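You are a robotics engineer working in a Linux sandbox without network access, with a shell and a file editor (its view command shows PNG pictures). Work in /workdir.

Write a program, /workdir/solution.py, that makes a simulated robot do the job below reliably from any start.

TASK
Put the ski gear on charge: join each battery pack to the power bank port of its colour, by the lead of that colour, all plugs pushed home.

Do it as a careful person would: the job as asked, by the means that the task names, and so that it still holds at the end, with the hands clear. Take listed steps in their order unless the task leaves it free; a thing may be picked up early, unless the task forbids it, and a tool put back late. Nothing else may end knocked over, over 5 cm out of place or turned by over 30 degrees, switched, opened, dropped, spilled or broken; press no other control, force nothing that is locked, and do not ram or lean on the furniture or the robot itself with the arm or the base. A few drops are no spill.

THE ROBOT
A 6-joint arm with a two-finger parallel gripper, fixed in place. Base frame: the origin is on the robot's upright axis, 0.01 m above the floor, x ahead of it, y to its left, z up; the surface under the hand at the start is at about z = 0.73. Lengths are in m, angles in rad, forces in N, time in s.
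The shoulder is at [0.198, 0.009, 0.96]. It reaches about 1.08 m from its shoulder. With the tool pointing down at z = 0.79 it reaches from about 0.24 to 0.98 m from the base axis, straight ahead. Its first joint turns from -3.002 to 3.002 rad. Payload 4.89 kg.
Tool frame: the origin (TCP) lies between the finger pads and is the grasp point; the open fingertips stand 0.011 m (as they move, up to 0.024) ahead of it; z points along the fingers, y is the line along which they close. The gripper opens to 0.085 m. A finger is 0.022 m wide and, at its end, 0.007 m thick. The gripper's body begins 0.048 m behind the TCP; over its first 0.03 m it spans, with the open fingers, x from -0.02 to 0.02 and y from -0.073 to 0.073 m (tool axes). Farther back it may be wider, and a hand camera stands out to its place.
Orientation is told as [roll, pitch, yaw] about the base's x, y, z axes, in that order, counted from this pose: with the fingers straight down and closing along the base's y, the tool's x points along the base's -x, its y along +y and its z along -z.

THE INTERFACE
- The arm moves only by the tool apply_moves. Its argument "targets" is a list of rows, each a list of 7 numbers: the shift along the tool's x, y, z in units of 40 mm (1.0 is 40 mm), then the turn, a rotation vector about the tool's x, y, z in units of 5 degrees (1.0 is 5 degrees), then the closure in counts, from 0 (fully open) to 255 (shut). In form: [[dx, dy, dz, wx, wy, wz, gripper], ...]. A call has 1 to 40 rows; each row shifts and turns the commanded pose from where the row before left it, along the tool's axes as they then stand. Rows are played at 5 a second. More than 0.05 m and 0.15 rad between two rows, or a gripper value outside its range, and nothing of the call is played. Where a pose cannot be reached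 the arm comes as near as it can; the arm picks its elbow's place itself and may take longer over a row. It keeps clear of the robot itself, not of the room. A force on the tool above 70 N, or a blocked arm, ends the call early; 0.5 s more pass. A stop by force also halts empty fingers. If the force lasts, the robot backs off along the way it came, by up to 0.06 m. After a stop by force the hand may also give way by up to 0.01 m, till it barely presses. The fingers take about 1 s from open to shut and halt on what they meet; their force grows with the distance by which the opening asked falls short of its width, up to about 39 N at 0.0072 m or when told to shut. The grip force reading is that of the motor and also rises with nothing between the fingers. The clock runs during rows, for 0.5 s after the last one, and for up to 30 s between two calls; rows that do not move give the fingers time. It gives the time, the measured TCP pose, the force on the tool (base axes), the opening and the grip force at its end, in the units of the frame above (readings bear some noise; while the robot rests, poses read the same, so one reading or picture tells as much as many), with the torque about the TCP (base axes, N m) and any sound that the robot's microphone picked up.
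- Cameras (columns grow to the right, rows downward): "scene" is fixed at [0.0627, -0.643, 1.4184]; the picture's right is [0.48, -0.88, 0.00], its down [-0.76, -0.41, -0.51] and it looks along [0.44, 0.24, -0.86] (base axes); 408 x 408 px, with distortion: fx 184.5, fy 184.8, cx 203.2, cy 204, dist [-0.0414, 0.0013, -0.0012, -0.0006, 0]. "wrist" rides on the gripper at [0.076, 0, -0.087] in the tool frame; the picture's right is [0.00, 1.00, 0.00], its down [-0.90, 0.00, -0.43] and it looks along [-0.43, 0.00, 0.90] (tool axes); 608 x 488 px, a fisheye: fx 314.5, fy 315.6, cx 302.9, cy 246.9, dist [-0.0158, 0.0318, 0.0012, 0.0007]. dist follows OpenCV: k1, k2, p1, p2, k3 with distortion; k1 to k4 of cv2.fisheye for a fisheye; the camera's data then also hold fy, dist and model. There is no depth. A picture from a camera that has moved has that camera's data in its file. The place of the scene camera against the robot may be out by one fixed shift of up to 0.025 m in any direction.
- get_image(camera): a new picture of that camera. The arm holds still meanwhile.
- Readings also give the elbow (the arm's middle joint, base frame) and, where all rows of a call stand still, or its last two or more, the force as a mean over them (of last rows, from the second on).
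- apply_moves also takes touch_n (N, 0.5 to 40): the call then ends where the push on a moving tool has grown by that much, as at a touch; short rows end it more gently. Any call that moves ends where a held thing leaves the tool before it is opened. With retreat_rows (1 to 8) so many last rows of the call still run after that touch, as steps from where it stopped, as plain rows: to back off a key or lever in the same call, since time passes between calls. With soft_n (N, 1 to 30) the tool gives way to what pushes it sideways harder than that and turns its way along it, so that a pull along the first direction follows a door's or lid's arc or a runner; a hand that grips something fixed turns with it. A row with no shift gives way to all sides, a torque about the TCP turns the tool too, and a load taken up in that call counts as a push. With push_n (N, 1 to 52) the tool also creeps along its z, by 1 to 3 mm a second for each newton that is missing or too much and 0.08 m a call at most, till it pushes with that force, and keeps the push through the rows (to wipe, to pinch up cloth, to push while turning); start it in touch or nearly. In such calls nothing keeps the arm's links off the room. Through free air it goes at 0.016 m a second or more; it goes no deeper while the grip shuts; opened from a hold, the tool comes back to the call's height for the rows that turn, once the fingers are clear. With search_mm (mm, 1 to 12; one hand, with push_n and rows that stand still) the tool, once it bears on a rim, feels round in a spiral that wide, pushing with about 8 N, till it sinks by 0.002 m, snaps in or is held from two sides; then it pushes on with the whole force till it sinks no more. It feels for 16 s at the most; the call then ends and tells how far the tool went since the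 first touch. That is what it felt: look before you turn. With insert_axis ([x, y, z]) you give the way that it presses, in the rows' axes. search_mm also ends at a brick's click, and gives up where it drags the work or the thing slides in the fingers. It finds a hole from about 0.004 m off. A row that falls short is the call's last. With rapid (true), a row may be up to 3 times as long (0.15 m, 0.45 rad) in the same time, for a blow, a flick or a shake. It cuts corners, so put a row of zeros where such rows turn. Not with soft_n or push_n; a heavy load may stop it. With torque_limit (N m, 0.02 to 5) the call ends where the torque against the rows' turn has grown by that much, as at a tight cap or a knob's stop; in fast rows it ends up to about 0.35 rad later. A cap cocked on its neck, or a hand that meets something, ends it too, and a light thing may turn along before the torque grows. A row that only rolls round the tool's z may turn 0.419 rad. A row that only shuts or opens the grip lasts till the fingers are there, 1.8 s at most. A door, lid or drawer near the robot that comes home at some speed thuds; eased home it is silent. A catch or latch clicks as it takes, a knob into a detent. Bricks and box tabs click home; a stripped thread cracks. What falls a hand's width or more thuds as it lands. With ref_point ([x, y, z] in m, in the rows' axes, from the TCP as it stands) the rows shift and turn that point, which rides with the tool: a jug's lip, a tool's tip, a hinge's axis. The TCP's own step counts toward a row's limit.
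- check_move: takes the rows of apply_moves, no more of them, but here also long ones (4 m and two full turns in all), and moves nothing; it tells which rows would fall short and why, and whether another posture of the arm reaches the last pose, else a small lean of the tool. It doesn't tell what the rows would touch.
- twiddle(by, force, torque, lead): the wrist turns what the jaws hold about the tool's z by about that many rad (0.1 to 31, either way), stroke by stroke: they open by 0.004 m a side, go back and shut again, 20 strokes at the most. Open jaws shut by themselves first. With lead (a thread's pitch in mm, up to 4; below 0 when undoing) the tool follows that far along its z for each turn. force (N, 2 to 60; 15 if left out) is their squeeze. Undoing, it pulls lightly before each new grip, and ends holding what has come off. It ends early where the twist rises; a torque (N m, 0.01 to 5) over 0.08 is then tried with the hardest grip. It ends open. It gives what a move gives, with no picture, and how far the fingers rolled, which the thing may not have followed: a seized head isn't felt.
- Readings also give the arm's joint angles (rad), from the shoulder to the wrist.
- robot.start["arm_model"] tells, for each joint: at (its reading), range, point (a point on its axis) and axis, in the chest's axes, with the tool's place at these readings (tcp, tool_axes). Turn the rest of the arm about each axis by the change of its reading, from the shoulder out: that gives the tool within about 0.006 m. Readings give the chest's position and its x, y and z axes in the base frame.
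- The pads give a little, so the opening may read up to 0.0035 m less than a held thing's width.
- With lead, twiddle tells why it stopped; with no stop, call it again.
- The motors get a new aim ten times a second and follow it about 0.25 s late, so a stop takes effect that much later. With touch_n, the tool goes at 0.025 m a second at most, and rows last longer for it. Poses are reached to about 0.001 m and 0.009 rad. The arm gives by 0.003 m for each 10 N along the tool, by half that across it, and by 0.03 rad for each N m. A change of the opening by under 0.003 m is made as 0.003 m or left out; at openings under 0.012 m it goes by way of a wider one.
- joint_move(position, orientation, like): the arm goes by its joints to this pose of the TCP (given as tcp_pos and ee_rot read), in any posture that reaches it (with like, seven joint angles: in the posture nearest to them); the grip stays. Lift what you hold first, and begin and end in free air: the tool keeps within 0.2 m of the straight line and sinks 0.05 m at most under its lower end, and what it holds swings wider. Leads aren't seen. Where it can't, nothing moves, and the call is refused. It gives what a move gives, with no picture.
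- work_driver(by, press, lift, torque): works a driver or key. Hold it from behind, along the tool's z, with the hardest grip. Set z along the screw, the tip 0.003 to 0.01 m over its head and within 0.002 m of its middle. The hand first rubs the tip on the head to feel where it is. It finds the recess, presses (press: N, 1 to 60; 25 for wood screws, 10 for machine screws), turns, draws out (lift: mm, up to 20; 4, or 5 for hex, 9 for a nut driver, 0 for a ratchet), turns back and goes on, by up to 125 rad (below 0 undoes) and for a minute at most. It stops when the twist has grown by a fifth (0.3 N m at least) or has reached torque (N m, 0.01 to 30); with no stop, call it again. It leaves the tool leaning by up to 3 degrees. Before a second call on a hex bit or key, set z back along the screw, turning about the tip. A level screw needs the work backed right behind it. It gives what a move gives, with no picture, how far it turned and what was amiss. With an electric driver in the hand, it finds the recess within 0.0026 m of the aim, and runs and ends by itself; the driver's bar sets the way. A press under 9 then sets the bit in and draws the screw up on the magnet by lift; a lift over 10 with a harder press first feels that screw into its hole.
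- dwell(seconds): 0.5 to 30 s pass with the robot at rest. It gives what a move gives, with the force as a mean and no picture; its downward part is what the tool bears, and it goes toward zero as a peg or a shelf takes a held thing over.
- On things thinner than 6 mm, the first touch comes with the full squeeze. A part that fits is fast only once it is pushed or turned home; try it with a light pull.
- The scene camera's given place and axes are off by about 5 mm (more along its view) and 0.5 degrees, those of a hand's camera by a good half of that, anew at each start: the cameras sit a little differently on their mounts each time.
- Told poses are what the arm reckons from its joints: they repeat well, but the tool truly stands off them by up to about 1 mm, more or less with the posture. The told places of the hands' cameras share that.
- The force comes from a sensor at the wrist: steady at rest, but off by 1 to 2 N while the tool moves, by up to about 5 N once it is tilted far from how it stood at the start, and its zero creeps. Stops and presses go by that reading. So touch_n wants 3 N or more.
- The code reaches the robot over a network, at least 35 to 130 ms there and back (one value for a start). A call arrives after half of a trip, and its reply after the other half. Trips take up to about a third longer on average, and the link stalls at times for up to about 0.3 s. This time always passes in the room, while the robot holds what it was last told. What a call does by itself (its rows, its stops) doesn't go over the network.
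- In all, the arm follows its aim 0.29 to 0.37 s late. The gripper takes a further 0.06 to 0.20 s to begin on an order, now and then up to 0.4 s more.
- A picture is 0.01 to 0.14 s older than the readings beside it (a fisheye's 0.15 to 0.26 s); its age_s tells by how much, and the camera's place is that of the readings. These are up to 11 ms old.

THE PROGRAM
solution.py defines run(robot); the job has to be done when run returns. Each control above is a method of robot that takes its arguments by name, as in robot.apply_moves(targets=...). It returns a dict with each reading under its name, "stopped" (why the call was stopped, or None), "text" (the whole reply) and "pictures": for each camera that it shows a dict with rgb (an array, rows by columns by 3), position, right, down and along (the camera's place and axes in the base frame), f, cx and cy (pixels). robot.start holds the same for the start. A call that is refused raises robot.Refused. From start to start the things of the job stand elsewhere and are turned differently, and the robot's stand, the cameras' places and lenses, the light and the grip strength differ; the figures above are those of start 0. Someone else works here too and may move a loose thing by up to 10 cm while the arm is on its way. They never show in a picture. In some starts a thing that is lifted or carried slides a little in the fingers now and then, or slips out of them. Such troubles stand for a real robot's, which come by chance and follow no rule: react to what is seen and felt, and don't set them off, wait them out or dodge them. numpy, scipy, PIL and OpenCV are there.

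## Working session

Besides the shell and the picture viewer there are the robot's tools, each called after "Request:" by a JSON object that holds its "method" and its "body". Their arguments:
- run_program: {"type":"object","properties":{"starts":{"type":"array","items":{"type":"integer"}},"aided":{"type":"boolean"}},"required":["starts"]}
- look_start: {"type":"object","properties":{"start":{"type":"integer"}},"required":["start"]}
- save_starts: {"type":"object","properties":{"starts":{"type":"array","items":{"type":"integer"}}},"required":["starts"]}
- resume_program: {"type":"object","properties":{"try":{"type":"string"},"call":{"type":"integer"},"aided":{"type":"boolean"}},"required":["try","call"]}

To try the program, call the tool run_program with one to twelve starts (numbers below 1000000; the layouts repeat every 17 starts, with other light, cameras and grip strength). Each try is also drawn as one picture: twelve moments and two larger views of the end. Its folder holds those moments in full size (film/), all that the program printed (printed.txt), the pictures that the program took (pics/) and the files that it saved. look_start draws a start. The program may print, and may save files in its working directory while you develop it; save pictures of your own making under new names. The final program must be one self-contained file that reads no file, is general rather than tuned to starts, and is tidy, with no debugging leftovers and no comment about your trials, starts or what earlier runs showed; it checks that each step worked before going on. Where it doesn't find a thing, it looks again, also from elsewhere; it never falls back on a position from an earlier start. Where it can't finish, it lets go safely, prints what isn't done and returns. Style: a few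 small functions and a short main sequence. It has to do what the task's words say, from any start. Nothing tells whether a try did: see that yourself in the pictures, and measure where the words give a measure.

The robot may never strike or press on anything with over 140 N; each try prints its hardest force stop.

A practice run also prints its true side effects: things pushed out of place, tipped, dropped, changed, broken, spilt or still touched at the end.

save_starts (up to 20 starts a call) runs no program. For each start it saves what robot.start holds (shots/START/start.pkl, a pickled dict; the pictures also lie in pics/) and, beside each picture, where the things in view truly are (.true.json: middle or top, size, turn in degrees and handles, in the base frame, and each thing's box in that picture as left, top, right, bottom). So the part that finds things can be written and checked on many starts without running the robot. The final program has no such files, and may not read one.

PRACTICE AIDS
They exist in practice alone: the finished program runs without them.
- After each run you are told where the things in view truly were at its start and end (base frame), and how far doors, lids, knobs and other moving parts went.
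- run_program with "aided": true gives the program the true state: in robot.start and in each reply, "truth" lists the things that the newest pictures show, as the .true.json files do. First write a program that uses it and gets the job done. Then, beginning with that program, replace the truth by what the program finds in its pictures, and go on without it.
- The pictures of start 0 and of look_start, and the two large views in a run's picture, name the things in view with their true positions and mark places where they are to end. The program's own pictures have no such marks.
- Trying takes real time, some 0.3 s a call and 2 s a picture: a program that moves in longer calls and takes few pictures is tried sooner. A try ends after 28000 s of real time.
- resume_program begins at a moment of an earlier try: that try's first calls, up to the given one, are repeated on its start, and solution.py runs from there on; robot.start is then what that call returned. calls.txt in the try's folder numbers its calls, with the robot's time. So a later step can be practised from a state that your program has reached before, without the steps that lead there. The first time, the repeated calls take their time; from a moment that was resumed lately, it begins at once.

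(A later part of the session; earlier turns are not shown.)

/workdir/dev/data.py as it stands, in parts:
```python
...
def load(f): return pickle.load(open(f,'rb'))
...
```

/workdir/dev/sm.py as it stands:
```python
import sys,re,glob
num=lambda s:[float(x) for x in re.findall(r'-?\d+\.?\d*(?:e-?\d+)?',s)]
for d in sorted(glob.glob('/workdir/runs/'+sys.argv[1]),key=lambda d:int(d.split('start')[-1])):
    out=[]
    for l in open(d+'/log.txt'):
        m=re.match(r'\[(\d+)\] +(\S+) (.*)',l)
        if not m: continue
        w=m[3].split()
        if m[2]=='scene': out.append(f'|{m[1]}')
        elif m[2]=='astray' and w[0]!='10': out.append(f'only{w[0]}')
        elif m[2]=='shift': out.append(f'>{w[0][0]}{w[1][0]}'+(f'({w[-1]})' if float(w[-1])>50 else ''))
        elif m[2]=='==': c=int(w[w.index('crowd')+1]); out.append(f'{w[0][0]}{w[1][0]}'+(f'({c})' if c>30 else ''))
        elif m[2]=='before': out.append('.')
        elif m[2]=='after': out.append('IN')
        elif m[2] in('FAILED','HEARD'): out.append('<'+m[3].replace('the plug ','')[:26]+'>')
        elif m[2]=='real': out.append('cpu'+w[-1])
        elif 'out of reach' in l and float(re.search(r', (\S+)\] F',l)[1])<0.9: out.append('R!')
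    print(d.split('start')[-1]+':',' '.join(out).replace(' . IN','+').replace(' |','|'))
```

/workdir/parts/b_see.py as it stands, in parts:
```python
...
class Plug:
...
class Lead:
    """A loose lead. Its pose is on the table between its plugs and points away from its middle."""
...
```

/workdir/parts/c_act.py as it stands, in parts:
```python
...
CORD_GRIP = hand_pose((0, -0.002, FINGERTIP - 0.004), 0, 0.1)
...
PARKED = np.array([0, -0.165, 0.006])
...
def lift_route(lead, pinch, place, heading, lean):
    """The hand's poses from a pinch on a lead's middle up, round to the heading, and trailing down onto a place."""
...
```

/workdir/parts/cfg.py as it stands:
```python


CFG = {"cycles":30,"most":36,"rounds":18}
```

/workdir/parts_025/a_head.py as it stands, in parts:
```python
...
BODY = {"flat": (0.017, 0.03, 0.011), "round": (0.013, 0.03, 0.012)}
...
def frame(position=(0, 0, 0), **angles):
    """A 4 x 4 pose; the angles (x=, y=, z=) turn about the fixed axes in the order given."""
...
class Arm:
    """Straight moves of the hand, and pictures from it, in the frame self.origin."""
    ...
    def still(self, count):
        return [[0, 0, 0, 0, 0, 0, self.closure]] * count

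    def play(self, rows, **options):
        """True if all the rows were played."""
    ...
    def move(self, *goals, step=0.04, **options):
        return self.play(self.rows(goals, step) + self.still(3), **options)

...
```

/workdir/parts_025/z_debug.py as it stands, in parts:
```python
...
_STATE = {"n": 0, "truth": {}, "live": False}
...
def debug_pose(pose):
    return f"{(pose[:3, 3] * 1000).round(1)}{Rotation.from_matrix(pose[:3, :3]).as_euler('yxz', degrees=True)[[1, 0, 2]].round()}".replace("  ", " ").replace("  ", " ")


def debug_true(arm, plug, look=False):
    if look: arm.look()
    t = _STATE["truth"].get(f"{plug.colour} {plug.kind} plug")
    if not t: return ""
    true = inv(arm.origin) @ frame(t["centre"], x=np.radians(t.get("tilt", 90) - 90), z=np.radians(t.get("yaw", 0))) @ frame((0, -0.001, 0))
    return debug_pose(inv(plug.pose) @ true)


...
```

Request:
{"method": "run_program", "body": {"starts": [34,44,38,39,40,45,41,35,36,48,50,42], "aided": true}}

```text
start 34: the program ran to its end; ended at 1296 s after 707 calls; force stops 0; side effects: none; picture: runs/026_start34/film.png
truly, at the start (base frame, m): red charging lead middle [0.652, -0.309, 0.734]; red flat plug middle [0.736, -0.363, 0.736], turned -141.0 degrees; red round plug middle [0.706, -0.399, 0.737], turned -137.0 degrees; orange charging lead middle [0.819, -0.198, 0.733]; orange flat plug middle [0.831, -0.299, 0.736], turned 174.0 degrees; orange round plug middle [0.786, -0.294, 0.737], turned 174.0 degrees; yellow charging lead middle [0.616, -0.268, 0.733]; yellow flat plug middle [0.646, -0.364, 0.736], turned -171.0 degrees; yellow round plug middle [0.601, -0.369, 0.737], turned -175.0 degrees; blue charging lead middle [0.515, -0.276, 0.733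]; blue flat plug middle [0.562, -0.366, 0.736], turned -166.0 degrees; blue round plug middle [0.517, -0.378, 0.737], turned -166.0 degrees; green charging lead middle [0.47, -0.341, 0.733]; green flat plug middle [0.478, -0.445, 0.736], turned 158.0 degrees; green round plug middle [0.435, -0.428, 0.737], turned 158.0 degrees
truly, at the end (base frame, m): red charging lead middle [0.745, -0.35, 0.768]; red flat plug middle [0.641, -0.447, 0.776], turned 13.0 degrees; red round plug middle [0.881, -0.39, 0.776], turned 14.0 degrees; orange charging lead middle [0.725, -0.332, 0.764]; orange flat plug middle [0.674, -0.439, 0.776], turned 13.0 degrees; orange round plug middle [0.817, -0.405, 0.776], turned 13.0 degrees; yellow charging lead middle [0.661, -0.349, 0.757]; yellow flat plug middle [0.608, -0.454, 0.776], turned 13.0 degrees; yellow round plug middle [0.754, -0.42, 0.776], turned 14.0 degrees; blue charging lead middle [0.479, -0.387, 0.755]; blue flat plug middle [0.542, -0.47, 0.776], turned -167.0 degrees; blue round plug middle [0.462, -0.489, 0.775], turned -167.0 degrees; green charging lead middle [0.462, -0.402, 0.755]; green flat plug middle [0.575, -0.462, 0.776], turned -167.0 degrees; green round plug middle [0.399, -0.504, 0.776], turned -167.0 degrees; carousel post middle [0.218, -0.6, 0.81], turned -167.0 degrees
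All ten plugs are home.

start 44: the program ran to its end; ended at 2997 s after 1575 calls; force stops 0; side effects: none; picture: runs/026_start44/film.png
truly, at the start (base frame, m): red charging lead middle [0.674, -0.37, 0.745]; red flat plug middle [0.674, -0.473, 0.746], turned 165.0 degrees; red round plug middle [0.63, -0.46, 0.747], turned 171.0 degrees; orange charging lead middle [0.696, -0.364, 0.745]; orange flat plug middle [0.78, -0.413, 0.746], turned -139.0 degrees; orange round plug middle [0.753, -0.453, 0.747], turned -135.0 degrees; yellow charging lead middle [0.545, -0.395, 0.743]; yellow flat plug middle [0.576, -0.492, 0.746], turned -175.0 degrees; yellow round plug middle [0.53, -0.496, 0.747], turned -175.0 degrees; blue charging lead middle [0.436, -0.393, 0.743]; blue flat plug middle [0.472, -0.489, 0.746], turned -172.0 degrees; blue round plug middle [0.426, -0.495, 0.747], turned -172.0 degrees; green charging lead middle [0.321, -0.46, 0.743]; green flat plug middle [0.345, -0.559, 0.746], turned -179.0 degrees; green round plug middle [0.299, -0.56, 0.747], turned -179.0 degrees
truly, at the end (base frame, m): red charging lead middle [0.66, -0.457, 0.78]; red flat plug middle [0.567, -0.541, 0.786], turned 8.0 degrees; red round plug middle [0.805, -0.491, 0.786], turned 16.0 degrees; orange charging lead middle [0.632, -0.446, 0.766]; orange flat plug middle [0.591, -0.463, 0.775], turned -26.0 degrees; orange round plug middle [0.741, -0.505, 0.786], turned 15.0 degrees; yellow charging lead middle [0.589, -0.445, 0.767]; yellow flat plug middle [0.532, -0.548, 0.786], turned 10.0 degrees; yellow round plug middle [0.679, -0.518, 0.785], turned 12.0 degrees; blue charging lead middle [0.407, -0.478, 0.764]; blue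 flat plug middle [0.465, -0.562, 0.787], turned -168.0 degrees; blue round plug middle [0.385, -0.579, 0.786], turned -169.0 degrees; green charging lead middle [0.395, -0.492, 0.764]; green flat plug middle [0.499, -0.555, 0.786], turned -168.0 degrees; green round plug middle [0.322, -0.592, 0.785], turned -169.0 degrees; carousel post middle [0.138, -0.684, 0.82], turned -168.0 degrees
Not done: these plugs are not home: orange flat

start 38: the program ran to its end; ended at 1726 s after 936 calls; force stops 0; side effects: none; picture: runs/026_start38/film.png
truly, at the start (base frame, m): red charging lead middle [0.433, -0.541, 0.739]; red flat plug middle [0.415, -0.641, 0.742], turned 157.0 degrees; red round plug middle [0.373, -0.623, 0.743], turned 157.0 degrees; orange charging lead middle [0.565, -0.609, 0.739]; orange flat plug middle [0.536, -0.707, 0.742], turned 151.0 degrees; orange round plug middle [0.496, -0.684, 0.743], turned 151.0 degrees; yellow charging lead middle [0.287, -0.527, 0.739]; yellow flat plug middle [0.322, -0.622, 0.742], turned -173.0 degrees; yellow round plug middle [0.277, -0.628, 0.743], turned -173.0 degrees; blue charging lead middle [0.173, -0.525, 0.739]; blue flat plug middle [0.199, -0.623, 0.742], turned -178.0 degrees; blue round plug middle [0.153, -0.625, 0.743], turned -178.0 degrees; green charging lead middle [0.1, -0.47, 0.739]; green flat plug middle [0.095, -0.571, 0.742], turned 164.0 degrees; green round plug middle [0.051, -0.558, 0.743], turned 164.0 degrees
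truly, at the end (base frame, m): red charging lead middle [0.398, -0.641, 0.771]; red flat plug middle [0.265, -0.682, 0.782], turned -14.0 degrees; red round plug middle [0.503, -0.741, 0.782], turned -10.0 degrees; orange charging lead middle [0.391, -0.62, 0.765]; orange flat plug middle [0.298, -0.69, 0.781], turned -15.0 degrees; orange round plug middle [0.441, -0.726, 0.782], turned -14.0 degrees; yellow charging lead middle [0.326, -0.607, 0.764]; yellow flat plug middle [0.232, -0.674, 0.782], turned -14.0 degrees; yellow round plug middle [0.378, -0.711, 0.782], turned -14.0 degrees; blue charging lead middle [0.147, -0.555, 0.76]; blue flat plug middle [0.166, -0.658, 0.782], turned 167.0 degrees; blue round plug middle [0.087, -0.638, 0.782], turned 166.0 degrees; green charging lead middle [0.135, -0.563, 0.766]; green flat plug middle [0.199, -0.666, 0.782], turned 166.0 degrees; green round plug middle [0.024, -0.623, 0.782], turned 166.0 degrees; shortbread middle [0.659, -0.711, 0.747], turned -107.0 degrees
All ten plugs are home.

start 39: the program ran to its end; ended at 2735 s after 1458 calls; force stops 0; side effects: none; picture: runs/026_start39/film.png
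truly, at the start (base frame, m): red charging lead middle [0.422, -0.474, 0.736]; red flat plug middle [0.42, -0.575, 0.739], turned 166.0 degrees; red round plug middle [0.375, -0.564, 0.74], turned 166.0 degrees; orange charging lead middle [0.587, -0.544, 0.736]; orange flat plug middle [0.54, -0.634, 0.739], turned 140.0 degrees; orange round plug middle [0.505, -0.605, 0.74], turned 140.0 degrees; yellow charging lead middle [0.283, -0.511, 0.736]; yellow flat plug middle [0.296, -0.609, 0.739], turned -180.0 degrees; yellow round plug middle [0.25, -0.609, 0.74], turned -180.0 degrees; blue charging lead middle [0.22, -0.421, 0.737]; blue flat plug middle [0.247, -0.525, 0.739], turned -175.0 degrees; blue round plug middle [0.202, -0.516, 0.74], turned -175.0 degrees; green charging lead middle [0.162, -0.423, 0.737]; green flat plug middle [0.156, -0.522, 0.739], turned 163.0 degrees; green round plug middle [0.112, -0.514, 0.74], turned 162.0 degrees
truly, at the end (base frame, m): red charging lead middle [0.412, -0.601, 0.77]; red flat plug middle [0.278, -0.643, 0.779], turned -13.0 degrees; red round plug middle [0.518, -0.697, 0.779], turned -12.0 degrees; orange charging lead middle [0.403, -0.577, 0.766]; orange flat plug middle [0.311, -0.651, 0.779], turned -13.0 degrees; orange round plug middle [0.455, -0.683, 0.778], turned -12.0 degrees; yellow charging lead middle [0.335, -0.566, 0.761]; yellow flat plug middle [0.245, -0.636, 0.779], turned -12.0 degrees; yellow round plug middle [0.391, -0.669, 0.779], turned -13.0 degrees; blue charging lead middle [0.158, -0.519, 0.759]; blue flat plug middle [0.178, -0.621, 0.779], turned 168.0 degrees; blue round plug middle [0.098, -0.604, 0.779], turned 168.0 degrees; green charging lead middle [0.034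, -0.455, 0.749]; green flat plug middle [0.103, -0.466, 0.739], turned -167.0 degrees; green round plug middle [0.035, -0.59, 0.779], turned 168.0 degrees; shortbread middle [0.672, -0.662, 0.744], turned -105.0 degrees
Not done: these plugs are not home: green flat

start 40: the program ran to its end; ended at 1414 s after 728 calls; force stops 0; side effects: none; picture: runs/026_start40/film.png
truly, at the start (base frame, m): red charging lead middle [0.43, -0.494, 0.744]; red flat plug middle [0.455, -0.592, 0.747], turned -179.0 degrees; red round plug middle [0.409, -0.594, 0.747], turned -179.0 degrees; orange charging lead middle [0.509, -0.564, 0.744]; orange flat plug middle [0.534, -0.662, 0.747], turned -179.0 degrees; orange round plug middle [0.488, -0.663, 0.747], turned -179.0 degrees; yellow charging lead middle [0.352, -0.51, 0.744]; yellow flat plug middle [0.356, -0.612, 0.747], turned 169.0 degrees; yellow round plug middle [0.311, -0.603, 0.747], turned 169.0 degrees; blue charging lead middle [0.176, -0.531, 0.745]; blue flat plug middle [0.237, -0.605, 0.747], turned -162.0 degrees; blue round plug middle [0.197, -0.637, 0.747], turned -155.0 degrees; green charging lead middle [0.146, -0.511, 0.744]; green flat plug middle [0.146, -0.613, 0.747], turned 170.0 degrees; green round plug middle [0.102, -0.602, 0.747], turned 168.0 degrees; carousel post middle [-0.128, -0.689, 0.821], turned 173.0 degrees
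truly, at the end (base frame, m): red charging lead middle [0.453, -0.639, 0.779]; red flat plug middle [0.323, -0.694, 0.786], turned -8.0 degrees; red round plug middle [0.566, -0.726, 0.787], turned -7.0 degrees; orange charging lead middle [0.441, -0.617, 0.773]; orange flat plug middle [0.356, -0.698, 0.786], turned -8.0 degrees; orange round plug middle [0.502, -0.717, 0.788], turned -7.0 degrees; yellow charging lead middle [0.375, -0.612, 0.768]; yellow flat plug middle [0.288, -0.689, 0.786], turned -7.0 degrees; yellow round plug middle [0.437, -0.709, 0.786], turned -7.0 degrees; blue charging lead middle [0.192, -0.581, 0.766]; blue flat plug middle [0.221, -0.681, 0.786], turned 173.0 degrees; blue round plug middle [0.14, -0.67, 0.786], turned 173.0 degrees; green charging lead middle [0.175, -0.589, 0.766]; green flat plug middle [0.255, -0.685, 0.786], turned 173.0 degrees; green round plug middle [0.076, -0.662, 0.786], turned 172.0 degrees; carousel post middle [-0.128, -0.689, 0.821], turned 173.0 degrees
All ten plugs are home.

start 45: the program ran to its end; ended at 1701 s after 1001 calls; force stops 0; side effects: none; picture: runs/026_start45/film.png
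truly, at the start (base frame, m): red charging lead middle [0.364, -0.634, 0.739]; red flat plug middle [0.373, -0.735, 0.743], turned 172.0 degrees; red round plug middle [0.327, -0.729, 0.743], turned 172.0 degrees; orange charging lead middle [0.498, -0.725, 0.74]; orange flat plug middle [0.514, -0.825, 0.743], turned 176.0 degrees; orange round plug middle [0.468, -0.823, 0.743], turned 176.0 degrees; yellow charging lead middle [0.283, -0.658, 0.74]; yellow flat plug middle [0.282, -0.76, 0.743], turned 167.0 degrees; yellow round plug middle [0.237, -0.75, 0.743], turned 167.0 degrees; blue charging lead middle [0.176, -0.657, 0.74]; blue flat plug middle [0.172, -0.749, 0.743], turned 175.0 degrees; blue round plug middle [0.126, -0.746, 0.743], turned 175.0 degrees; green charging lead middle [0.253, -0.568, 0.738]; green flat plug middle [0.231, -0.666, 0.743], turned 154.0 degrees; green round plug middle [0.189, -0.647, 0.743], turned 154.0 degrees
truly, at the end (base frame, m): red charging lead middle [0.385, -0.776, 0.774]; red flat plug middle [0.25, -0.821, 0.782], turned -12.0 degrees; red round plug middle [0.491, -0.871, 0.782], turned -11.0 degrees; orange charging lead middle [0.374, -0.752, 0.77]; orange flat plug middle [0.283, -0.827, 0.782], turned -12.0 degrees; orange round plug middle [0.427, -0.857, 0.782], turned -11.0 degrees; yellow charging lead middle [0.308, -0.741, 0.764]; yellow flat plug middle [0.217, -0.814, 0.782], turned -12.0 degrees; yellow round plug middle [0.363, -0.844, 0.782], turned -11.0 degrees; blue charging lead middle [0.144, -0.707, 0.76]; blue flat plug middle [0.15, -0.8, 0.782], turned 169.0 degrees; blue round plug middle [0.07, -0.784, 0.782], turned 168.0 degrees; green charging lead middle [0.027, -0.633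, 0.762]; green flat plug middle [0.14, -0.625, 0.743], turned -120.0 degrees; green round plug middle [0.006, -0.77, 0.782], turned 168.0 degrees; nougat middle [0.664, -0.741, 0.747], turned -99.0 degrees
Not done: these plugs are not home: green flat

start 41: the program ran to its end; ended at 1383 s after 703 calls; force stops 0; side effects: none; picture: runs/026_start41/film.png
truly, at the start (base frame, m): red charging lead middle [0.627, -0.427, 0.749]; red flat plug middle [0.602, -0.526, 0.752], turned 152.0 degrees; red round plug middle [0.562, -0.504, 0.753], turned 151.0 degrees; orange charging lead middle [0.694, -0.46, 0.749]; orange flat plug middle [0.715, -0.559, 0.752], turned -180.0 degrees; orange round plug middle [0.669, -0.559, 0.753], turned -180.0 degrees; yellow charging lead middle [0.507, -0.429, 0.749]; yellow flat plug middle [0.513, -0.53, 0.752], turned 170.0 degrees; yellow round plug middle [0.467, -0.522, 0.753], turned 170.0 degrees; blue charging lead middle [0.347, -0.424, 0.749]; blue flat plug middle [0.381, -0.52, 0.752], turned -173.0 degrees; blue round plug middle [0.336, -0.525, 0.753], turned -173.0 degrees; green charging lead middle [0.221, -0.447, 0.749]; green flat plug middle [0.257, -0.542, 0.752], turned -172.0 degrees; green round plug middle [0.212, -0.548, 0.753], turned -172.0 degrees; forest scene leaflet middle [0.373, -0.805, 0.88], turned 3.0 degrees
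truly, at the end (base frame, m): red charging lead middle [0.595, -0.527, 0.786]; red flat plug middle [0.476, -0.6, 0.792], turned 2.0 degrees; red round plug middle [0.721, -0.587, 0.792], turned 4.0 degrees; orange charging lead middle [0.578, -0.502, 0.779]; orange flat plug middle [0.51, -0.598, 0.792], turned 2.0 degrees; orange round plug middle [0.656, -0.59, 0.792], turned 3.0 degrees; yellow charging lead middle [0.512, -0.507, 0.777]; yellow flat plug middle [0.442, -0.602, 0.792], turned 3.0 degrees; yellow round plug middle [0.591, -0.593, 0.793], turned 3.0 degrees; blue charging lead middle [0.327, -0.512, 0.772]; blue flat plug middle [0.374, -0.605, 0.793], turned -177.0 degrees; blue round plug middle [0.292, -0.61, 0.792], turned -177.0 degrees; green charging lead middle [0.312, -0.523, 0.772]; green flat plug middle [0.408, -0.604, 0.792], turned -176.0 degrees; carousel post middle [0.032, -0.677, 0.826], turned -177.0 degrees; turntable spindle middle [-0.05, -0.682, 0.841], turned -177.0 degrees
All ten plugs are home.

start 35: the program ran to its end; ended at 1872 s after 1048 calls; force stops 0; side effects: gear lead red usb on the floor; gear lead red dc on the floor; picture: runs/026_start35/film.png
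truly, at the start (base frame, m): red charging lead middle [0.553, -0.497, 0.734]; red flat plug middle [0.583, -0.594, 0.737], turned -176.0 degrees; red round plug middle [0.537, -0.597, 0.738], turned -176.0 degrees; orange charging lead middle [0.737, -0.543, 0.734]; orange flat plug middle [0.725, -0.644, 0.737], turned 160.0 degrees; orange round plug middle [0.681, -0.629, 0.738], turned 160.0 degrees; yellow charging lead middle [0.462, -0.506, 0.734]; yellow flat plug middle [0.496, -0.601, 0.737], turned -173.0 degrees; yellow round plug middle [0.451, -0.607, 0.738], turned -173.0 degrees; blue charging lead middle [0.364, -0.52, 0.735]; blue flat plug middle [0.375, -0.621, 0.737], turned 174.0 degrees; blue round plug middle [0.329, -0.616, 0.738], turned 174.0 degrees; green charging lead middle [0.355, -0.458, 0.735]; green flat plug middle [0.302, -0.545, 0.738], turned 134.0 degrees; green round plug middle [0.268, -0.512, 0.738], turned 135.0 degrees
truly, at the end (base frame, m): orange charging lead middle [0.583, -0.583, 0.762]; orange flat plug middle [0.502, -0.667, 0.777], turned -5.0 degrees; orange round plug middle [0.649, -0.68, 0.777], turned -5.0 degrees; yellow charging lead middle [0.517, -0.578, 0.76]; yellow flat plug middle [0.435, -0.661, 0.776], turned -5.0 degrees; yellow round plug middle [0.584, -0.674, 0.777], turned -4.0 degrees; blue charging lead middle [0.332, -0.556, 0.757]; blue flat plug middle [0.367, -0.655, 0.777], turned 175.0 degrees; blue round plug middle [0.285, -0.648, 0.777], turned 175.0 degrees; green charging lead middle [0.317, -0.565, 0.757]; green flat plug middle [0.401, -0.658, 0.777], turned 175.0 degrees; green round plug middle [0.22, -0.642, 0.777], turned 175.0 degrees; carousel post middle [0.018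, -0.677, 0.811], turned 175.0 degrees; forest scene leaflet middle [0.337, -0.852, 0.864], turned -5.0 degrees; turntable spindle middle [-0.063, -0.67, 0.826], turned 175.0 degrees; finial nut middle [-0.07, -0.524, 0.744], turned -5.0 degrees
Not done: these plugs are not home: red flat, red round

start 36: the program ran to its end; ended at 1732 s after 871 calls; force stops 0; side effects: none; picture: runs/026_start36/film.png
truly, at the start (base frame, m): red charging lead middle [0.462, -0.641, 0.74]; red flat plug middle [0.5, -0.736, 0.743], turned -171.0 degrees; red round plug middle [0.454, -0.743, 0.744], turned -171.0 degrees; orange charging lead middle [0.58, -0.635, 0.74]; orange flat plug middle [0.61, -0.732, 0.743], turned -175.0 degrees; orange round plug middle [0.565, -0.736, 0.744], turned -175.0 degrees; yellow charging lead middle [0.376, -0.626, 0.74]; yellow flat plug middle [0.396, -0.726, 0.743], turned 179.0 degrees; yellow round plug middle [0.35, -0.725, 0.744], turned 179.0 degrees; blue charging lead middle [0.282, -0.605, 0.741]; blue flat plug middle [0.307, -0.705, 0.743], turned -177.0 degrees; blue round plug middle [0.265, -0.703, 0.744], turned -177.0 degrees; green charging lead middle [0.218, -0.639, 0.742]; green flat plug middle [0.202, -0.738, 0.743], turned 161.0 degrees; green round plug middle [0.159, -0.724, 0.744], turned 159.0 degrees
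truly, at the end (base frame, m): red charging lead middle [0.505, -0.729, 0.773]; red flat plug middle [0.376, -0.788, 0.783], turned -7.0 degrees; red round plug middle [0.62, -0.813, 0.783], turned -5.0 degrees; orange charging lead middle [0.491, -0.708, 0.766]; orange flat plug middle [0.409, -0.791, 0.783], turned -6.0 degrees; orange round plug middle [0.555, -0.806, 0.782], turned -6.0 degrees; yellow charging lead middle [0.426, -0.703, 0.763]; yellow flat plug middle [0.342, -0.784, 0.782], turned -7.0 degrees; yellow round plug middle [0.491, -0.8, 0.783], turned -6.0 degrees; blue charging lead middle [0.241, -0.678, 0.762]; blue flat plug middle [0.274, -0.777, 0.783], turned 174.0 degrees; blue round plug middle [0.192, -0.769, 0.783], turned 174.0 degrees; green charging lead middle [0.227, -0.687, 0.764]; green flat plug middle [0.308, -0.781, 0.784], turned 175.0 degrees; green round plug middle [0.128, -0.762, 0.783], turned 174.0 degrees; carousel post middle [-0.075, -0.795, 0.817], turned 174.0 degrees
All ten plugs are home.

start 48: the program did not end by itself; ended at 146 s after 82 calls; force stops 0; side effects: none; picture: runs/026_start48/film.png
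truly, at the start (base frame, m): red charging lead middle [0.313, -0.586, 0.744]; red flat plug middle [0.372, -0.669, 0.747], turned -158.0 degrees; red round plug middle [0.329, -0.686, 0.748], turned -157.0 degrees; orange charging lead middle [0.522, -0.611, 0.744]; orange flat plug middle [0.48, -0.704, 0.747], turned 143.0 degrees; orange round plug middle [0.443, -0.676, 0.748], turned 143.0 degrees; yellow charging lead middle [0.292, -0.643, 0.745]; yellow flat plug middle [0.295, -0.745, 0.747], turned 169.0 degrees; yellow round plug middle [0.25, -0.736, 0.748], turned 169.0 degrees; blue charging lead middle [0.193, -0.629, 0.744]; blue flat plug middle [0.203, -0.73, 0.747], turned 173.0 degrees; blue round plug middle [0.158, -0.725, 0.748], turned 173.0 degrees; green charging lead middle [0.118, -0.557, 0.744]; green flat plug middle [0.116, -0.658, 0.747], turned 166.0 degrees; green round plug middle [0.071, -0.647, 0.748], turned 166.0 degrees
truly, at the end (base frame, m): red charging lead middle [0.313, -0.586, 0.744]; red flat plug middle [0.372, -0.669, 0.747], turned -158.0 degrees; red round plug middle [0.329, -0.686, 0.748], turned -157.0 degrees; orange charging lead middle [0.535, -0.582, 0.737]; orange flat plug middle [0.489, -0.681, 0.747], turned -10.0 degrees; orange round plug middle [0.564, -0.678, 0.748], turned -7.0 degrees; yellow charging lead middle [0.292, -0.643, 0.745]; yellow flat plug middle [0.295, -0.745, 0.747], turned 169.0 degrees; yellow round plug middle [0.25, -0.736, 0.748], turned 169.0 degrees; blue charging lead middle [0.193, -0.629, 0.744]; blue flat plug middle [0.203, -0.73, 0.747], turned 173.0 degrees; blue round plug middle [0.158, -0.725, 0.748], turned 173.0 degrees; green charging lead middle [0.118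, -0.557, 0.744]; green flat plug middle [0.116, -0.658, 0.747], turned 166.0 degrees; green round plug middle [0.071, -0.647, 0.748], turned 166.0 degrees; nougat middle [0.667, -0.706, 0.752], turned -98.0 degrees

start 50: the program ran to its end; ended at 1502 s after 807 calls; force stops 0; side effects: none; picture: runs/026_start50/film.png
truly, at the start (base frame, m): red charging lead middle [0.539, -0.37, 0.746]; red flat plug middle [0.555, -0.47, 0.749], turned 178.0 degrees; red round plug middle [0.509, -0.468, 0.749], turned 177.0 degrees; orange charging lead middle [0.572, -0.403, 0.747]; orange flat plug middle [0.648, -0.47, 0.749], turned -144.0 degrees; orange round plug middle [0.611, -0.498, 0.749], turned -144.0 degrees; yellow charging lead middle [0.474, -0.457, 0.746]; yellow flat plug middle [0.504, -0.554, 0.749], turned -176.0 degrees; yellow round plug middle [0.458, -0.558, 0.749], turned -176.0 degrees; blue charging lead middle [0.333, -0.471, 0.746]; blue flat plug middle [0.383, -0.56, 0.749], turned -164.0 degrees; blue round plug middle [0.338, -0.573, 0.749], turned -164.0 degrees; green charging lead middle [0.297, -0.412, 0.747]; green flat plug middle [0.29, -0.512, 0.749], turned 164.0 degrees; green round plug middle [0.246, -0.501, 0.749], turned 162.0 degrees
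truly, at the end (base frame, m): red charging lead middle [0.568, -0.517, 0.777]; red flat plug middle [0.45, -0.595, 0.788], turned 3.0 degrees; red round plug middle [0.695, -0.579, 0.788], turned 4.0 degrees; orange charging lead middle [0.552, -0.496, 0.775]; orange flat plug middle [0.484, -0.593, 0.788], turned 3.0 degrees; orange round plug middle [0.631, -0.583, 0.788], turned 4.0 degrees; yellow charging lead middle [0.486, -0.504, 0.769]; yellow flat plug middle [0.417, -0.597, 0.788], turned 2.0 degrees; yellow round plug middle [0.566, -0.588, 0.788], turned 4.0 degrees; blue charging lead middle [0.3, -0.508, 0.771]; blue flat plug middle [0.348, -0.601, 0.789], turned -176.0 degrees; blue round plug middle [0.266, -0.607, 0.788], turned -176.0 degrees; green charging lead middle [0.285, -0.52, 0.769]; green flat plug middle [0.382, -0.599, 0.788], turned -175.0 degrees; carousel post middle [0.007, -0.677, 0.823], turned -176.0 degrees; turntable spindle middle [-0.074, -0.682, 0.837], turned -176.0 degrees
All ten plugs are home.

start 42: the program ran to its end; ended at 1579 s after 788 calls; force stops 0; side effects: none; picture: runs/026_start42/film.png
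truly, at the start (base frame, m): red charging lead middle [0.482, -0.588, 0.747]; red flat plug middle [0.501, -0.687, 0.748], turned 180.0 degrees; red round plug middle [0.456, -0.686, 0.748], turned 180.0 degrees; orange round plug middle [0.556, -0.73, 0.748], turned -163.0 degrees; yellow charging lead middle [0.413, -0.606, 0.745]; yellow flat plug middle [0.408, -0.707, 0.748], turned 164.0 degrees; yellow round plug middle [0.364, -0.695, 0.748], turned 164.0 degrees; blue charging lead middle [0.32, -0.555, 0.745]; blue flat plug middle [0.319, -0.657, 0.748], turned 166.0 degrees; blue round plug middle [0.274, -0.646, 0.748], turned 166.0 degrees; green charging lead middle [0.226, -0.518, 0.745]; green flat plug middle [0.223, -0.62, 0.748], turned 166.0 degrees; green round plug middle [0.179, -0.609, 0.748], turned 166.0 degrees
truly, at the end (base frame, m): red charging lead middle [0.502, -0.679, 0.781]; red flat plug middle [0.371, -0.733, 0.787], turned -9.0 degrees; red round plug middle [0.614, -0.768, 0.788], turned -7.0 degrees; orange charging lead middle [0.493, -0.658, 0.777]; orange flat plug middle [0.404, -0.738, 0.788], turned -8.0 degrees; orange round plug middle [0.55, -0.758, 0.789], turned -8.0 degrees; yellow charging lead middle [0.423, -0.65, 0.77]; yellow flat plug middle [0.337, -0.729, 0.787], turned -8.0 degrees; yellow round plug middle [0.485, -0.749, 0.788], turned -7.0 degrees; blue charging lead middle [0.238, -0.62, 0.766]; blue flat plug middle [0.269, -0.719, 0.787], turned 172.0 degrees; blue round plug middle [0.188, -0.708, 0.787], turned 172.0 degrees; green charging lead middle [0.225, -0.627, 0.767]; green flat plug middle [0.303, -0.724, 0.787], turned 172.0 degrees; carousel post middle [-0.08, -0.724, 0.822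], turned 172.0 degrees; turntable spindle middle [-0.161, -0.713, 0.836], turned 172.0 degrees
All ten plugs are home.
```

```bash
cd /workdir/dev && cp -r ../parts ../parts_026 && python sm.py '026*'
```

```text
34: |44 >ol|82 >gl|123 >bl|163 >rl(134)|201 >yl|239|253 gr+|299 gf+|344 br+|391 bf+|435 yf+|479 yr+|525 rf+|573 rr+|617 of+|664 or+|707 cpu95.45
35: |44 >ol|84 >rl <thud, thud>|124|150 only8 >yl|190|216 only8 >gl(150)|254|280 only8 >bl(404)|318|344 only8|358 gr+|404 gf+|449 br+|495 bf+|539 yf+|584 yr+|628 <was not found>|643 <was not found>|658 <was not found>|673 <was not found>|688 <was not found>|703 <was not found>|718 <was not found>|733 <was not found>|748 <was not found>|763 <was not found>|778 <was not found>|793 <was not found>|808 of+|854 or+|898 <was not found>|913 <was not found>|928 <was not found>|943 <was not found>|958 <was not found>|973 <was not found>|988 <was not found>|1003 <was not found>|1018 <was not found>|1033 <was not found>|1048 cpu231.7
36: |44 >ol|82 >rl|123|149 >yl|189 >bl(134)|229 only9 >ol(186)|269 >yl(511)|307 >gl(460)|345|359 gr+|403 gf(118) >gf(118)|428 gf+|475 br+|520 bf+|564 yf <sits askew>|594 yf+|637 yr(55)+|685 rf+|732 rr(52)+|778 of+|824 or+|871 cpu168.6
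38: |44 >ol|83 >yl|124 >bl|165 >rl|206 >gl|245 >bl|283|297 gr+|344 gf R! <the hand cannot get there> R!|363 gf R! <the hand cannot get there> R!|382 gf R! <the hand cannot get there> R!|401 gf R! <the hand cannot get there> R!|420 gf R! <the hand cannot get there> R!|439 gf R! <the hand cannot get there> R!|458 br+|503 bf(46)+|548 yf+|592 yr(96) >yr(96)|615 yr+|661 rf+|706 rr+|751 of+|796 or+|841 gf(212) >gf(212)|866 rf(1214) >rf(1214)|890 gf+|936 cpu164.9
39: |44 >ol|84 >yl|124 >rl|162 only8 >yl(159)|200|226 >bl(170)|264 >gl|302 >gl|340 >ol(1245)|378 only8 >yl(60)|417|443 >yl(1941)|481 only9 >ol(307) <the fingers shut on nothin>|515 >rl(631)|553|567 gr+|615 gf >gf|639 gf R! <the hand cannot get there> R! R!|658 gf R! <the hand cannot get there> R! R! R!|677 gf(295) >gf(295) <the cord cannot be reached>|692 gf R! <the hand cannot get there>|710 gf R! <the hand cannot get there> R! R!|729 br+|775 bf+|819 yf+|863 <was not found>|878 yr(1008) >yr(1008)|901 yr+|946 rf+|992 rr+|1036 of+|1082 or+|1127 gf(140) >gf(140)|1151 gf >gf|1179 gf >gf|1207 gf >gf|1235 gf >gf <the cord cannot be reached>|1259 gf >gf <the cord cannot be reached>|1283 gf >gf|1310 gf >gf|1340 gf >gf|1368 gf >gf <the cord cannot be reached>|1392 gf >gf|1425 gf >gf|1458 cpu347.8
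40: |44 >ol|84 >rl|122 >yl|162 >bl(134)|200 >gl(209)|240|254 gr+|300 gf+|345 br+|390 bf+|436 yf+|480 yr(141) >yr(141)|503 yr+|547 rf+|592 rr+|637 of+|682 or+|728 cpu97.1
41: |44 >yl|83 >bl|123 >rl|163 >ol|201 >gl|239|253 gr+|299 gf+|344 br+|389 bf+|432 yf+|477 yr+|521 rf+|567 rr+|611 of(60)+|658 or+|703 cpu104.3
42: |44 >bl|85 >yl|123 >ol(130)|161 >rl|199 >ol|237 >gl(357)|277|291 gr+|336 gf+|383 br+|428 bf(135) >bf(135)|452 bf+|498 yf+|545 yr(44) .+|604 rf+|649 rr+|694 of+|740 or+|788 cpu108.5
44: |48|74 only7 >yl|112|138 only8 >ol|176|202 >bl|242|268 >ol(70)|306 >rl <something is under the fin>|338 only8 >yl|376|402 only9 >rl(55) <the fingers shut on nothin>|439 only9 >rl(67)|479 only9 >rl|517|543 >gl(105)|581 >yl(197)|619|645 >yl(90)|683|709 only8|723 gr+|768 gf(93) >gf(93)|792 gf+|839 br+|884 bf+|929 <was not found>|944 yf <is not in the fingers>|973 <was not found>|988 <was not found>|1003 yf+|1047 <was not found>|1062 yr+|1110 rf <is no longer there>|1131 rf+|1178 <repress rf>|1214 rr+|1259 <was not found>|1274 <was not found>|1289 <was not found>|1304 of <is no longer there>|1325 <was not found>|1340 of <is no longer there>|1361 <was not found>|1376 or+|1421 of(165) >of(165)|1445 of(225) >of(225)|1469 of(547) >of(547)|1493 of(95) <did not get to its socket> <snag [-1.1   2.07 -0.8 ]>|1524 of(1135) >of(1135)|1548 of(272) <did not get to its socket>|1575 cpu389.9
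45: |44 >ol|87 >rl|125 >yl|165 only9 >gl|203 >bl|242|256 gr+|301 gf R! <the hand cannot get there> R!|320 gf R! <the hand cannot get there> R!|339 gf R! <the hand cannot get there> R!|358 gf R! <the hand cannot get there> R!|377 gf R! <the hand cannot get there> R!|396 gf R! <the hand cannot get there> R!|415 br+|461 bf+|505 yf+|550 yr(47)+|594 rf+|639 rr+|685 of+|730 or+|774 gf R! <the hand cannot get there>|792 gf R! <the hand cannot get there> R!|811 gf R! <the hand cannot get there> R!|830 gf R! <the hand cannot get there> R!|849 gf R! <the hand cannot get there> R!|868 gf R! <the hand cannot get there> R!|887 gf R! <the hand cannot get there> R!|906 gf R! <the hand cannot get there> R!|925 gf R! <the hand cannot get there> R!|944 gf R! <the hand cannot get there> R!|963 gf R! <the hand cannot get there> R!|982 gf R! <the hand cannot get there> R!|1001 cpu176.2
48: |44 >ol
50: |44 >gl|82 >bl|122 >yl|161 >ol(318)|199 >rl|237|251 gr+|296 gf .+|354 br+|399 bf .+|458 yf+|504 yr <is not in the fingers>|533 yr(131) >yr(131)|556 yr+|603 rf+|649 rr+|693 of(79) >of(79)|716 of+|762 or+|807 cpu120.5
```

```bash
cd /workdir/runs; cat 026_start48/printed.txt | tail -20; tail -8 026_start48/log.txt | cut -c1-250; tail -3 026_start48/calls.txt; ls 026_start48 | head -20; free -m; dmesg 2>/dev/null | tail -5
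```

```text
[75] |apply_moves 6  t 140.1 [0.3064, -0.5954, 0.9551] F [0.1, 0.1, 0.1] w 0.0184 0
[76] |picture wrist
[77] |apply_moves 7  t 142.3 [0.4242, -0.6196, 0.955] F [-0.2, -0.2, -0.3] w 0.0184 0.1
[78] |picture wrist
[79] |apply_moves 5  t 144.1 [0.5028, -0.6345, 0.9548] F [-0.1, -0.3, -0.8] w 0.0184 0.1
[80] |picture wrist
[81] |apply_moves 5  t 145.9 [0.5808, -0.651, 0.9553] F [-0.3, -0.2, 0.2] w 0.0184 0
[82] |picture wrist
80 144.1 s get_image
81 145.9 s apply_moves
82 145.9 s get_image
calls.txt
film
film.png
log.txt
n0044_13
pics
printed.txt
rack.pkl
s0044.pkl
solution.py
v0001.pkl
v0004.pkl
v0006.pkl
v0008.pkl
v0010.pkl
v0012.pkl
v0014.pkl
v0016.pkl
v0018.pkl
v0020.pkl
               total        used        free      shared  buff/cache   available
Mem:            3984         388        3526          13         332        3596
Swap:              0           0           0
```

```bash
cd /workdir/runs && awk -F'[][]' '$2>=84 && $2<=100' 026_start35/log.txt | cut -c1-330; ls 026_start35/film
```

```text
[84] |picture wrist
[84] bend red 3.278 54.58
[84] bend orange -2.394 23.02
[84] bend yellow 3.729 52.02
[84] bend green 3.944 56.29
[84] bend blue 5.226 49.74
[84] scene 0
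[84] astray 10 [('red', 4, '[-91.2 -91.1 0. ][0. 0. 9.]', -139), ('yellow', 142, '[ -5.4 -74.5 0. ][ 0. 0. 11.]', 0), ('green', 150, '[ 188.6 -133.5 0. ][ 0. 0. -40.]', 180), ('blue', 494, '[114. -49.1 0. ][ 0. 0. -2.]', -164)]
[84] shift red lead -139 4
[84] cord [80, 70, 60, 50, 40, 30, 20, 10, 3, 14, 26, 80, 70, 60, 50, 40, 30, 20, 10, 4, 17, 24]
[84] route 0 [ -58.8 -252.9 3.2][ 0. 0. -65.] round
[86] |apply_moves 13  t 162.7 [0.5524, -0.4273, 0.8758] F [0.1, -0.5, -1.2] w 0.0136 0.1
[87] |apply_moves 16 {'touch_n': 8} t 166.7 [0.5496, -0.4292, 0.8164] F [-0.6, -0.2, -0.5] w 0.0136 0.1
[88] |apply_moves 15 {'touch_n': 5} t 170.4 [0.5442, -0.431, 0.7606] F [-0.6, -0.6, -0.8] w 0.0136 0.1
[88] down [-0.09  0.19 -4.77] False [ 0.54  0.65 -0.8 ]
[89] |apply_moves 6  t 172.4 [0.5437, -0.4304, 0.7569] F [-1.5, 0.0, 3.8] w 0.0136 0
[89] bottom [ 0.01 -0.55 -1.06] [ 0.91 -0.12  4.3 ]
[90] |apply_moves 4  t 174 [0.5437, -0.4303, 0.7569] F [-1.2, 0.3, 2.2] w 0.0136 0
[91] |apply_moves 4  t 175.5 [0.5437, -0.4303, 0.757] F [0.0, -0.9, -0.4] w 0.0136 0.1
[92] |apply_moves 3  t 177.3 [0.5438, -0.4303, 0.757] F [-0.3, -0.7, -0.3] w 0.0024 39.1
[92] pinched 0.0024 [ -60.58 -254.38   24.32]
[93] |apply_moves 40 {'touch_n': 6} t 186.1 [0.5492, -0.5081, 0.9307] F [-0.5, -0.2, -1.1] w 0.002 38.6
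[94] |apply_moves 40 {'touch_n': 6} t 194.8 [0.6105, -0.5559, 0.943] F [-0.5, -0.6, 0.0] w 0.002 39.1
[95] |apply_moves 40 {'touch_n': 6} t 203.6 [0.623, -0.419, 0.8063] F [-0.2, -0.4, 0.2] w 0.002 38.7
[96] |apply_moves 20 {'touch_n': 6} t 208.4 [0.629, -0.3585, 0.7565] F [-0.1, -0.9, 0.0] w 0.002 39
[97] |apply_moves 3  t 209.9 [0.629, -0.3585, 0.7565] F [-0.2, -0.7, 0.1] w 0.0127 0.1 heard: thud, thud
[97] HEARD thud, thud
[98] |apply_moves 26 {'touch_n': 6} t 215.9 [0.6234, -0.3576, 0.8663] F [-0.6, -0.6, -0.5] w 0.0127 0.1
[99] |apply_moves 16  t 219.1 [0.7562, -0.5731, 0.9312] F [-0.3, 0.2, -0.4] w 0.0181 0.1 out of reach, approached as far as the arm can: row 12 (row 12: joint 3 at its end (1 is a
[100] |picture wrist
00_0s.png
01_44s.png
02_109s.png
03_159s.png
04_272s.png
05_432s.png
06_661s.png
07_869s.png
08_1079s.png
09_1261s.png
10_1562s.png
11_1872s.png
```

```bash
cd /workdir && cat > parts/x4.py <<'E'


def _run(robot):
    arm = Arm(robot)
    arm.origin, sockets, arm.mount = _pickle.load(open("/workdir/runs/026_start35/rack.pkl", "rb"))
    arm.closure = 255.0
    pinch = frame((-0.0588, -0.2529, 0.0032), z=np.radians(-65))
    lead = Lead("red", [], frame((-0.0912, -0.0911, 0), z=np.radians(9)), None, False)
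    route = lift_route(lead, pinch, frame((-0.139, PARKED[1], 0)), np.pi / 2, 0)[1:]
    for i, pose in enumerate(route):
        arm.move(pose, step=0.005, touch_n=6)
        for cam in ("wrist", "scene"):
            cv2.imwrite(f"h{cam}{i}.png", robot.get_image(camera=cam)["pictures"][cam]["rgb"][..., ::-1])
        print(i, debug_pose(arm.pose @ inv(CORD_GRIP)), [debug_true(arm, Plug("red", k, frame((arm.pose @ inv(CORD_GRIP))[:3, 3]))) for k in BODY])
E
cat parts/a_head.py parts/b_see.py parts/c_act.py parts/z_debug.py parts/cfg.py parts/x4.py > solution.py
```

```text
(no output)
```

Request:
{"method": "resume_program", "body": {"try": "026_start35", "call": 92, "aided": true}}

```text
start 35: the program ran to its end; ended at 221 s after 31 calls; force stops 0; side effects: gear lead red is still touched; picture: runs/027_start35/film.png
truly, at the start (base frame, m): red charging lead middle [0.553, -0.497, 0.734]; red flat plug middle [0.583, -0.594, 0.737], turned -176.0 degrees; red round plug middle [0.537, -0.597, 0.738], turned -176.0 degrees; orange charging lead middle [0.737, -0.543, 0.734]; orange flat plug middle [0.725, -0.644, 0.737], turned 160.0 degrees; orange round plug middle [0.681, -0.629, 0.738], turned 160.0 degrees; yellow charging lead middle [0.462, -0.506, 0.734]; yellow flat plug middle [0.496, -0.601, 0.737], turned -173.0 degrees; yellow round plug middle [0.451, -0.607, 0.738], turned -173.0 degrees; blue charging lead middle [0.364, -0.52, 0.735]; blue flat plug middle [0.375, -0.621, 0.737], turned 174.0 degrees; blue round plug middle [0.329, -0.616, 0.738], turned 174.0 degrees; green charging lead middle [0.355, -0.458, 0.735]; green flat plug middle [0.302, -0.545, 0.738], turned 134.0 degrees; green round plug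 middle [0.268, -0.512, 0.738], turned 135.0 degrees
truly, at the end (base frame, m): red charging lead middle [0.627, -0.422, 0.733]; red flat plug middle [0.607, -0.521, 0.737], turned 0.0 degrees; red round plug middle [0.645, -0.52, 0.738], turned -5.0 degrees; orange charging lead middle [0.722, -0.434, 0.73]; orange flat plug middle [0.691, -0.532, 0.737], turned -4.0 degrees; orange round plug middle [0.739, -0.531, 0.738], turned -6.0 degrees; yellow charging lead middle [0.462, -0.506, 0.734]; yellow flat plug middle [0.496, -0.601, 0.737], turned -173.0 degrees; yellow round plug middle [0.451, -0.607, 0.738], turned -173.0 degrees; blue charging lead middle [0.364, -0.52, 0.735]; blue flat plug middle [0.375, -0.621, 0.737], turned 174.0 degrees; blue round plug middle [0.329, -0.616, 0.738], turned 174.0 degrees; green charging lead middle [0.355, -0.458, 0.735]; green flat plug middle [0.302, -0.545, 0.738], turned 134.0 degrees; green round plug middle [0.268, -0.512, 0.738], turned 135.0 degrees; nougat middle [0.87, -0.537, 0.742], turned -92.0 degrees
0 [ -59.4 -248.2 52.9][ 0. 0. -65.] ['[-53.9 132.4 -47.6][-2. -0. 0.]', '[ -8.7 156.5 -46.5][-4. 0. 11.]']
1 [ -65.4 -212.9 133.3][ 0. 0. -65.] ['[ -45.5 93.4 -122.6][-25. -0. 10.]', '[ 1.1 112.7 -119.5][-31. 0. 17.]']
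2 [ -71.5 -174. 182.6][ -0. -0. -65.] ['[ -36.2 41.2 -160.4][-64. 0. 20.]', '[ 11.2 50.6 -159.3][-73. 0. 23.]']
3 [ -77. -133.8 213.6][ 0. 0. -65.] ['[ -14.2 -15.3 -173.3][-84. 0. 28.]', '[ 18.8 8.8 -166.3][-87. 0. 23.]']
4 [-108.1 -123.7 210.8][-1. -0. 12.] ['[ 3.6 -22.5 -173.5][-86. -0. 105.]', '[ -3.1 19.1 -166.5][-86. -0. 100.]']
5 [-138.8 -113.1 210. ][-0. -0. 90.] ['[ 15.5 -2.5 -173.7][ -88. 0. -177.]', '[ -18.8 -0.5 -166.7][-87. 0. 177.]']
6 [-139.5 -172.4 160.3][-0. -0. 90.] ['[ 17.3 22.6 -149.6][ -26. 0. -178.]', '[ -24.4 29.8 -145.4][-34. 0. 172.]']
7 [-137.8 -247.4 90.6][ 0. 0. 90.] ['[ 10.4 122.3 -86.3][ 0. 0. 177.]', '[-26.6 110.9 -85.3][ 0. 0. 170.]']
8 [-139.9 -288.1 30.4][ 0. 0. 90.] ['[ 11.6 161.9 -26.1][ 0. 0. 179.]', '[-25.9 155.6 -25.1][ 0. 0. 174.]']
9 [-139.1 -333.4 5. ][ 0. -0. 90.] ['[ 7.4 164.8 -0.7][ 0. 0. -175.]', '[-30.2 160.4 0.3][ 0. 0. -180.]']
```

```bash
cd /workdir && cat > parts/x4.py <<'E'


def _run(robot):
    arm = Arm(robot)
    arm.origin, sockets, arm.mount = _pickle.load(open("/workdir/runs/026_start35/rack.pkl", "rb"))
    cv2.imwrite(f"h.png", np.hstack([cv2.resize(robot.get_image(camera=cam)["pictures"][cam]["rgb"][..., ::-1], (800, 700)) for cam in ("wrist", "scene")]))
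    print(debug_pose(arm.pose @ inv(CORD_GRIP)), [debug_true(arm, Plug("red", k, frame((arm.pose @ inv(CORD_GRIP))[:3, 3]))) for k in BODY])
E
cat parts/a_head.py parts/b_see.py parts/c_act.py parts/z_debug.py parts/cfg.py parts/x4.py > solution.py
```

```text
(no output)
```

Request:
{"method": "resume_program", "body": {"try": "026_start35", "call": 95, "aided": true}}

```text
start 35: the program ran to its end; ended at 204 s after 3 calls; force stops 0; side effects: gear lead red is still touched; picture: runs/028_start35/film.png
truly, at the start (base frame, m): red charging lead middle [0.553, -0.497, 0.734]; red flat plug middle [0.583, -0.594, 0.737], turned -176.0 degrees; red round plug middle [0.537, -0.597, 0.738], turned -176.0 degrees; orange charging lead middle [0.737, -0.543, 0.734]; orange flat plug middle [0.725, -0.644, 0.737], turned 160.0 degrees; orange round plug middle [0.681, -0.629, 0.738], turned 160.0 degrees; yellow charging lead middle [0.462, -0.506, 0.734]; yellow flat plug middle [0.496, -0.601, 0.737], turned -173.0 degrees; yellow round plug middle [0.451, -0.607, 0.738], turned -173.0 degrees; blue charging lead middle [0.364, -0.52, 0.735]; blue flat plug middle [0.375, -0.621, 0.737], turned 174.0 degrees; blue round plug middle [0.329, -0.616, 0.738], turned 174.0 degrees; green charging lead middle [0.355, -0.458, 0.735]; green flat plug middle [0.302, -0.545, 0.738], turned 134.0 degrees; green round plug middle [0.268, -0.512, 0.738], turned 135.0 degrees
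truly, at the end (base frame, m): red charging lead middle [0.627, -0.471, 0.751]; red flat plug middle [0.6, -0.568, 0.737], turned -7.0 degrees; red round plug middle [0.636, -0.563, 0.738], turned -16.0 degrees; orange charging lead middle [0.722, -0.434, 0.73]; orange flat plug middle [0.691, -0.532, 0.737], turned -4.0 degrees; orange round plug middle [0.739, -0.531, 0.738], turned -6.0 degrees; yellow charging lead middle [0.462, -0.506, 0.734]; yellow flat plug middle [0.496, -0.601, 0.737], turned -173.0 degrees; yellow round plug middle [0.451, -0.607, 0.738], turned -173.0 degrees; blue charging lead middle [0.364, -0.52, 0.735]; blue flat plug middle [0.375, -0.621, 0.737], turned 174.0 degrees; blue round plug middle [0.329, -0.616, 0.738], turned 174.0 degrees; green charging lead middle [0.355, -0.458, 0.735]; green flat plug middle [0.302, -0.545, 0.738], turned 134.0 degrees; green round plug middle [0.268, -0.512, 0.738], turned 135.0 degrees; nougat middle [0.87, -0.537, 0.742], turned -92.0 degrees
[-140.6 -272.6 53.6][-0. -0. 90.] ['[ 11.9 151.4 -49.3][ 0. 0. 178.]', '[-23.3 143.2 -48.3][ 0. 0. 169.]']
```

```bash
cd /workdir && cat > parts/x4.py <<'E'


def _run(robot):
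    arm = Arm(robot)
    arm.origin, sockets, arm.mount = _pickle.load(open("/workdir/runs/026_start35/rack.pkl", "rb"))
    ims = []
    def shot():
        _STATE["truth"].clear()
        ims.append(np.vstack([cv2.resize(robot.get_image(camera=cam)["pictures"][cam]["rgb"][..., ::-1], (608, 488)) for cam in ("wrist", "scene")]))
        print(arm.reading["time"], arm.sounds, debug_pose(arm.pose @ inv(CORD_GRIP)), [debug_true(arm, Plug("red", k, frame((arm.pose @ inv(CORD_GRIP))[:3, 3]))) for k in BODY])
    shot()
    arm.closure = 255 * (1 - 0.013 / 0.0853)
    arm.play(arm.still(1)); shot()
    arm.play(arm.still(1)); shot()
    cv2.imwrite("h.png", np.hstack(ims))
E
cat parts/a_head.py parts/b_see.py parts/c_act.py parts/z_debug.py parts/cfg.py parts/x4.py > solution.py
```

```text
(no output)
```

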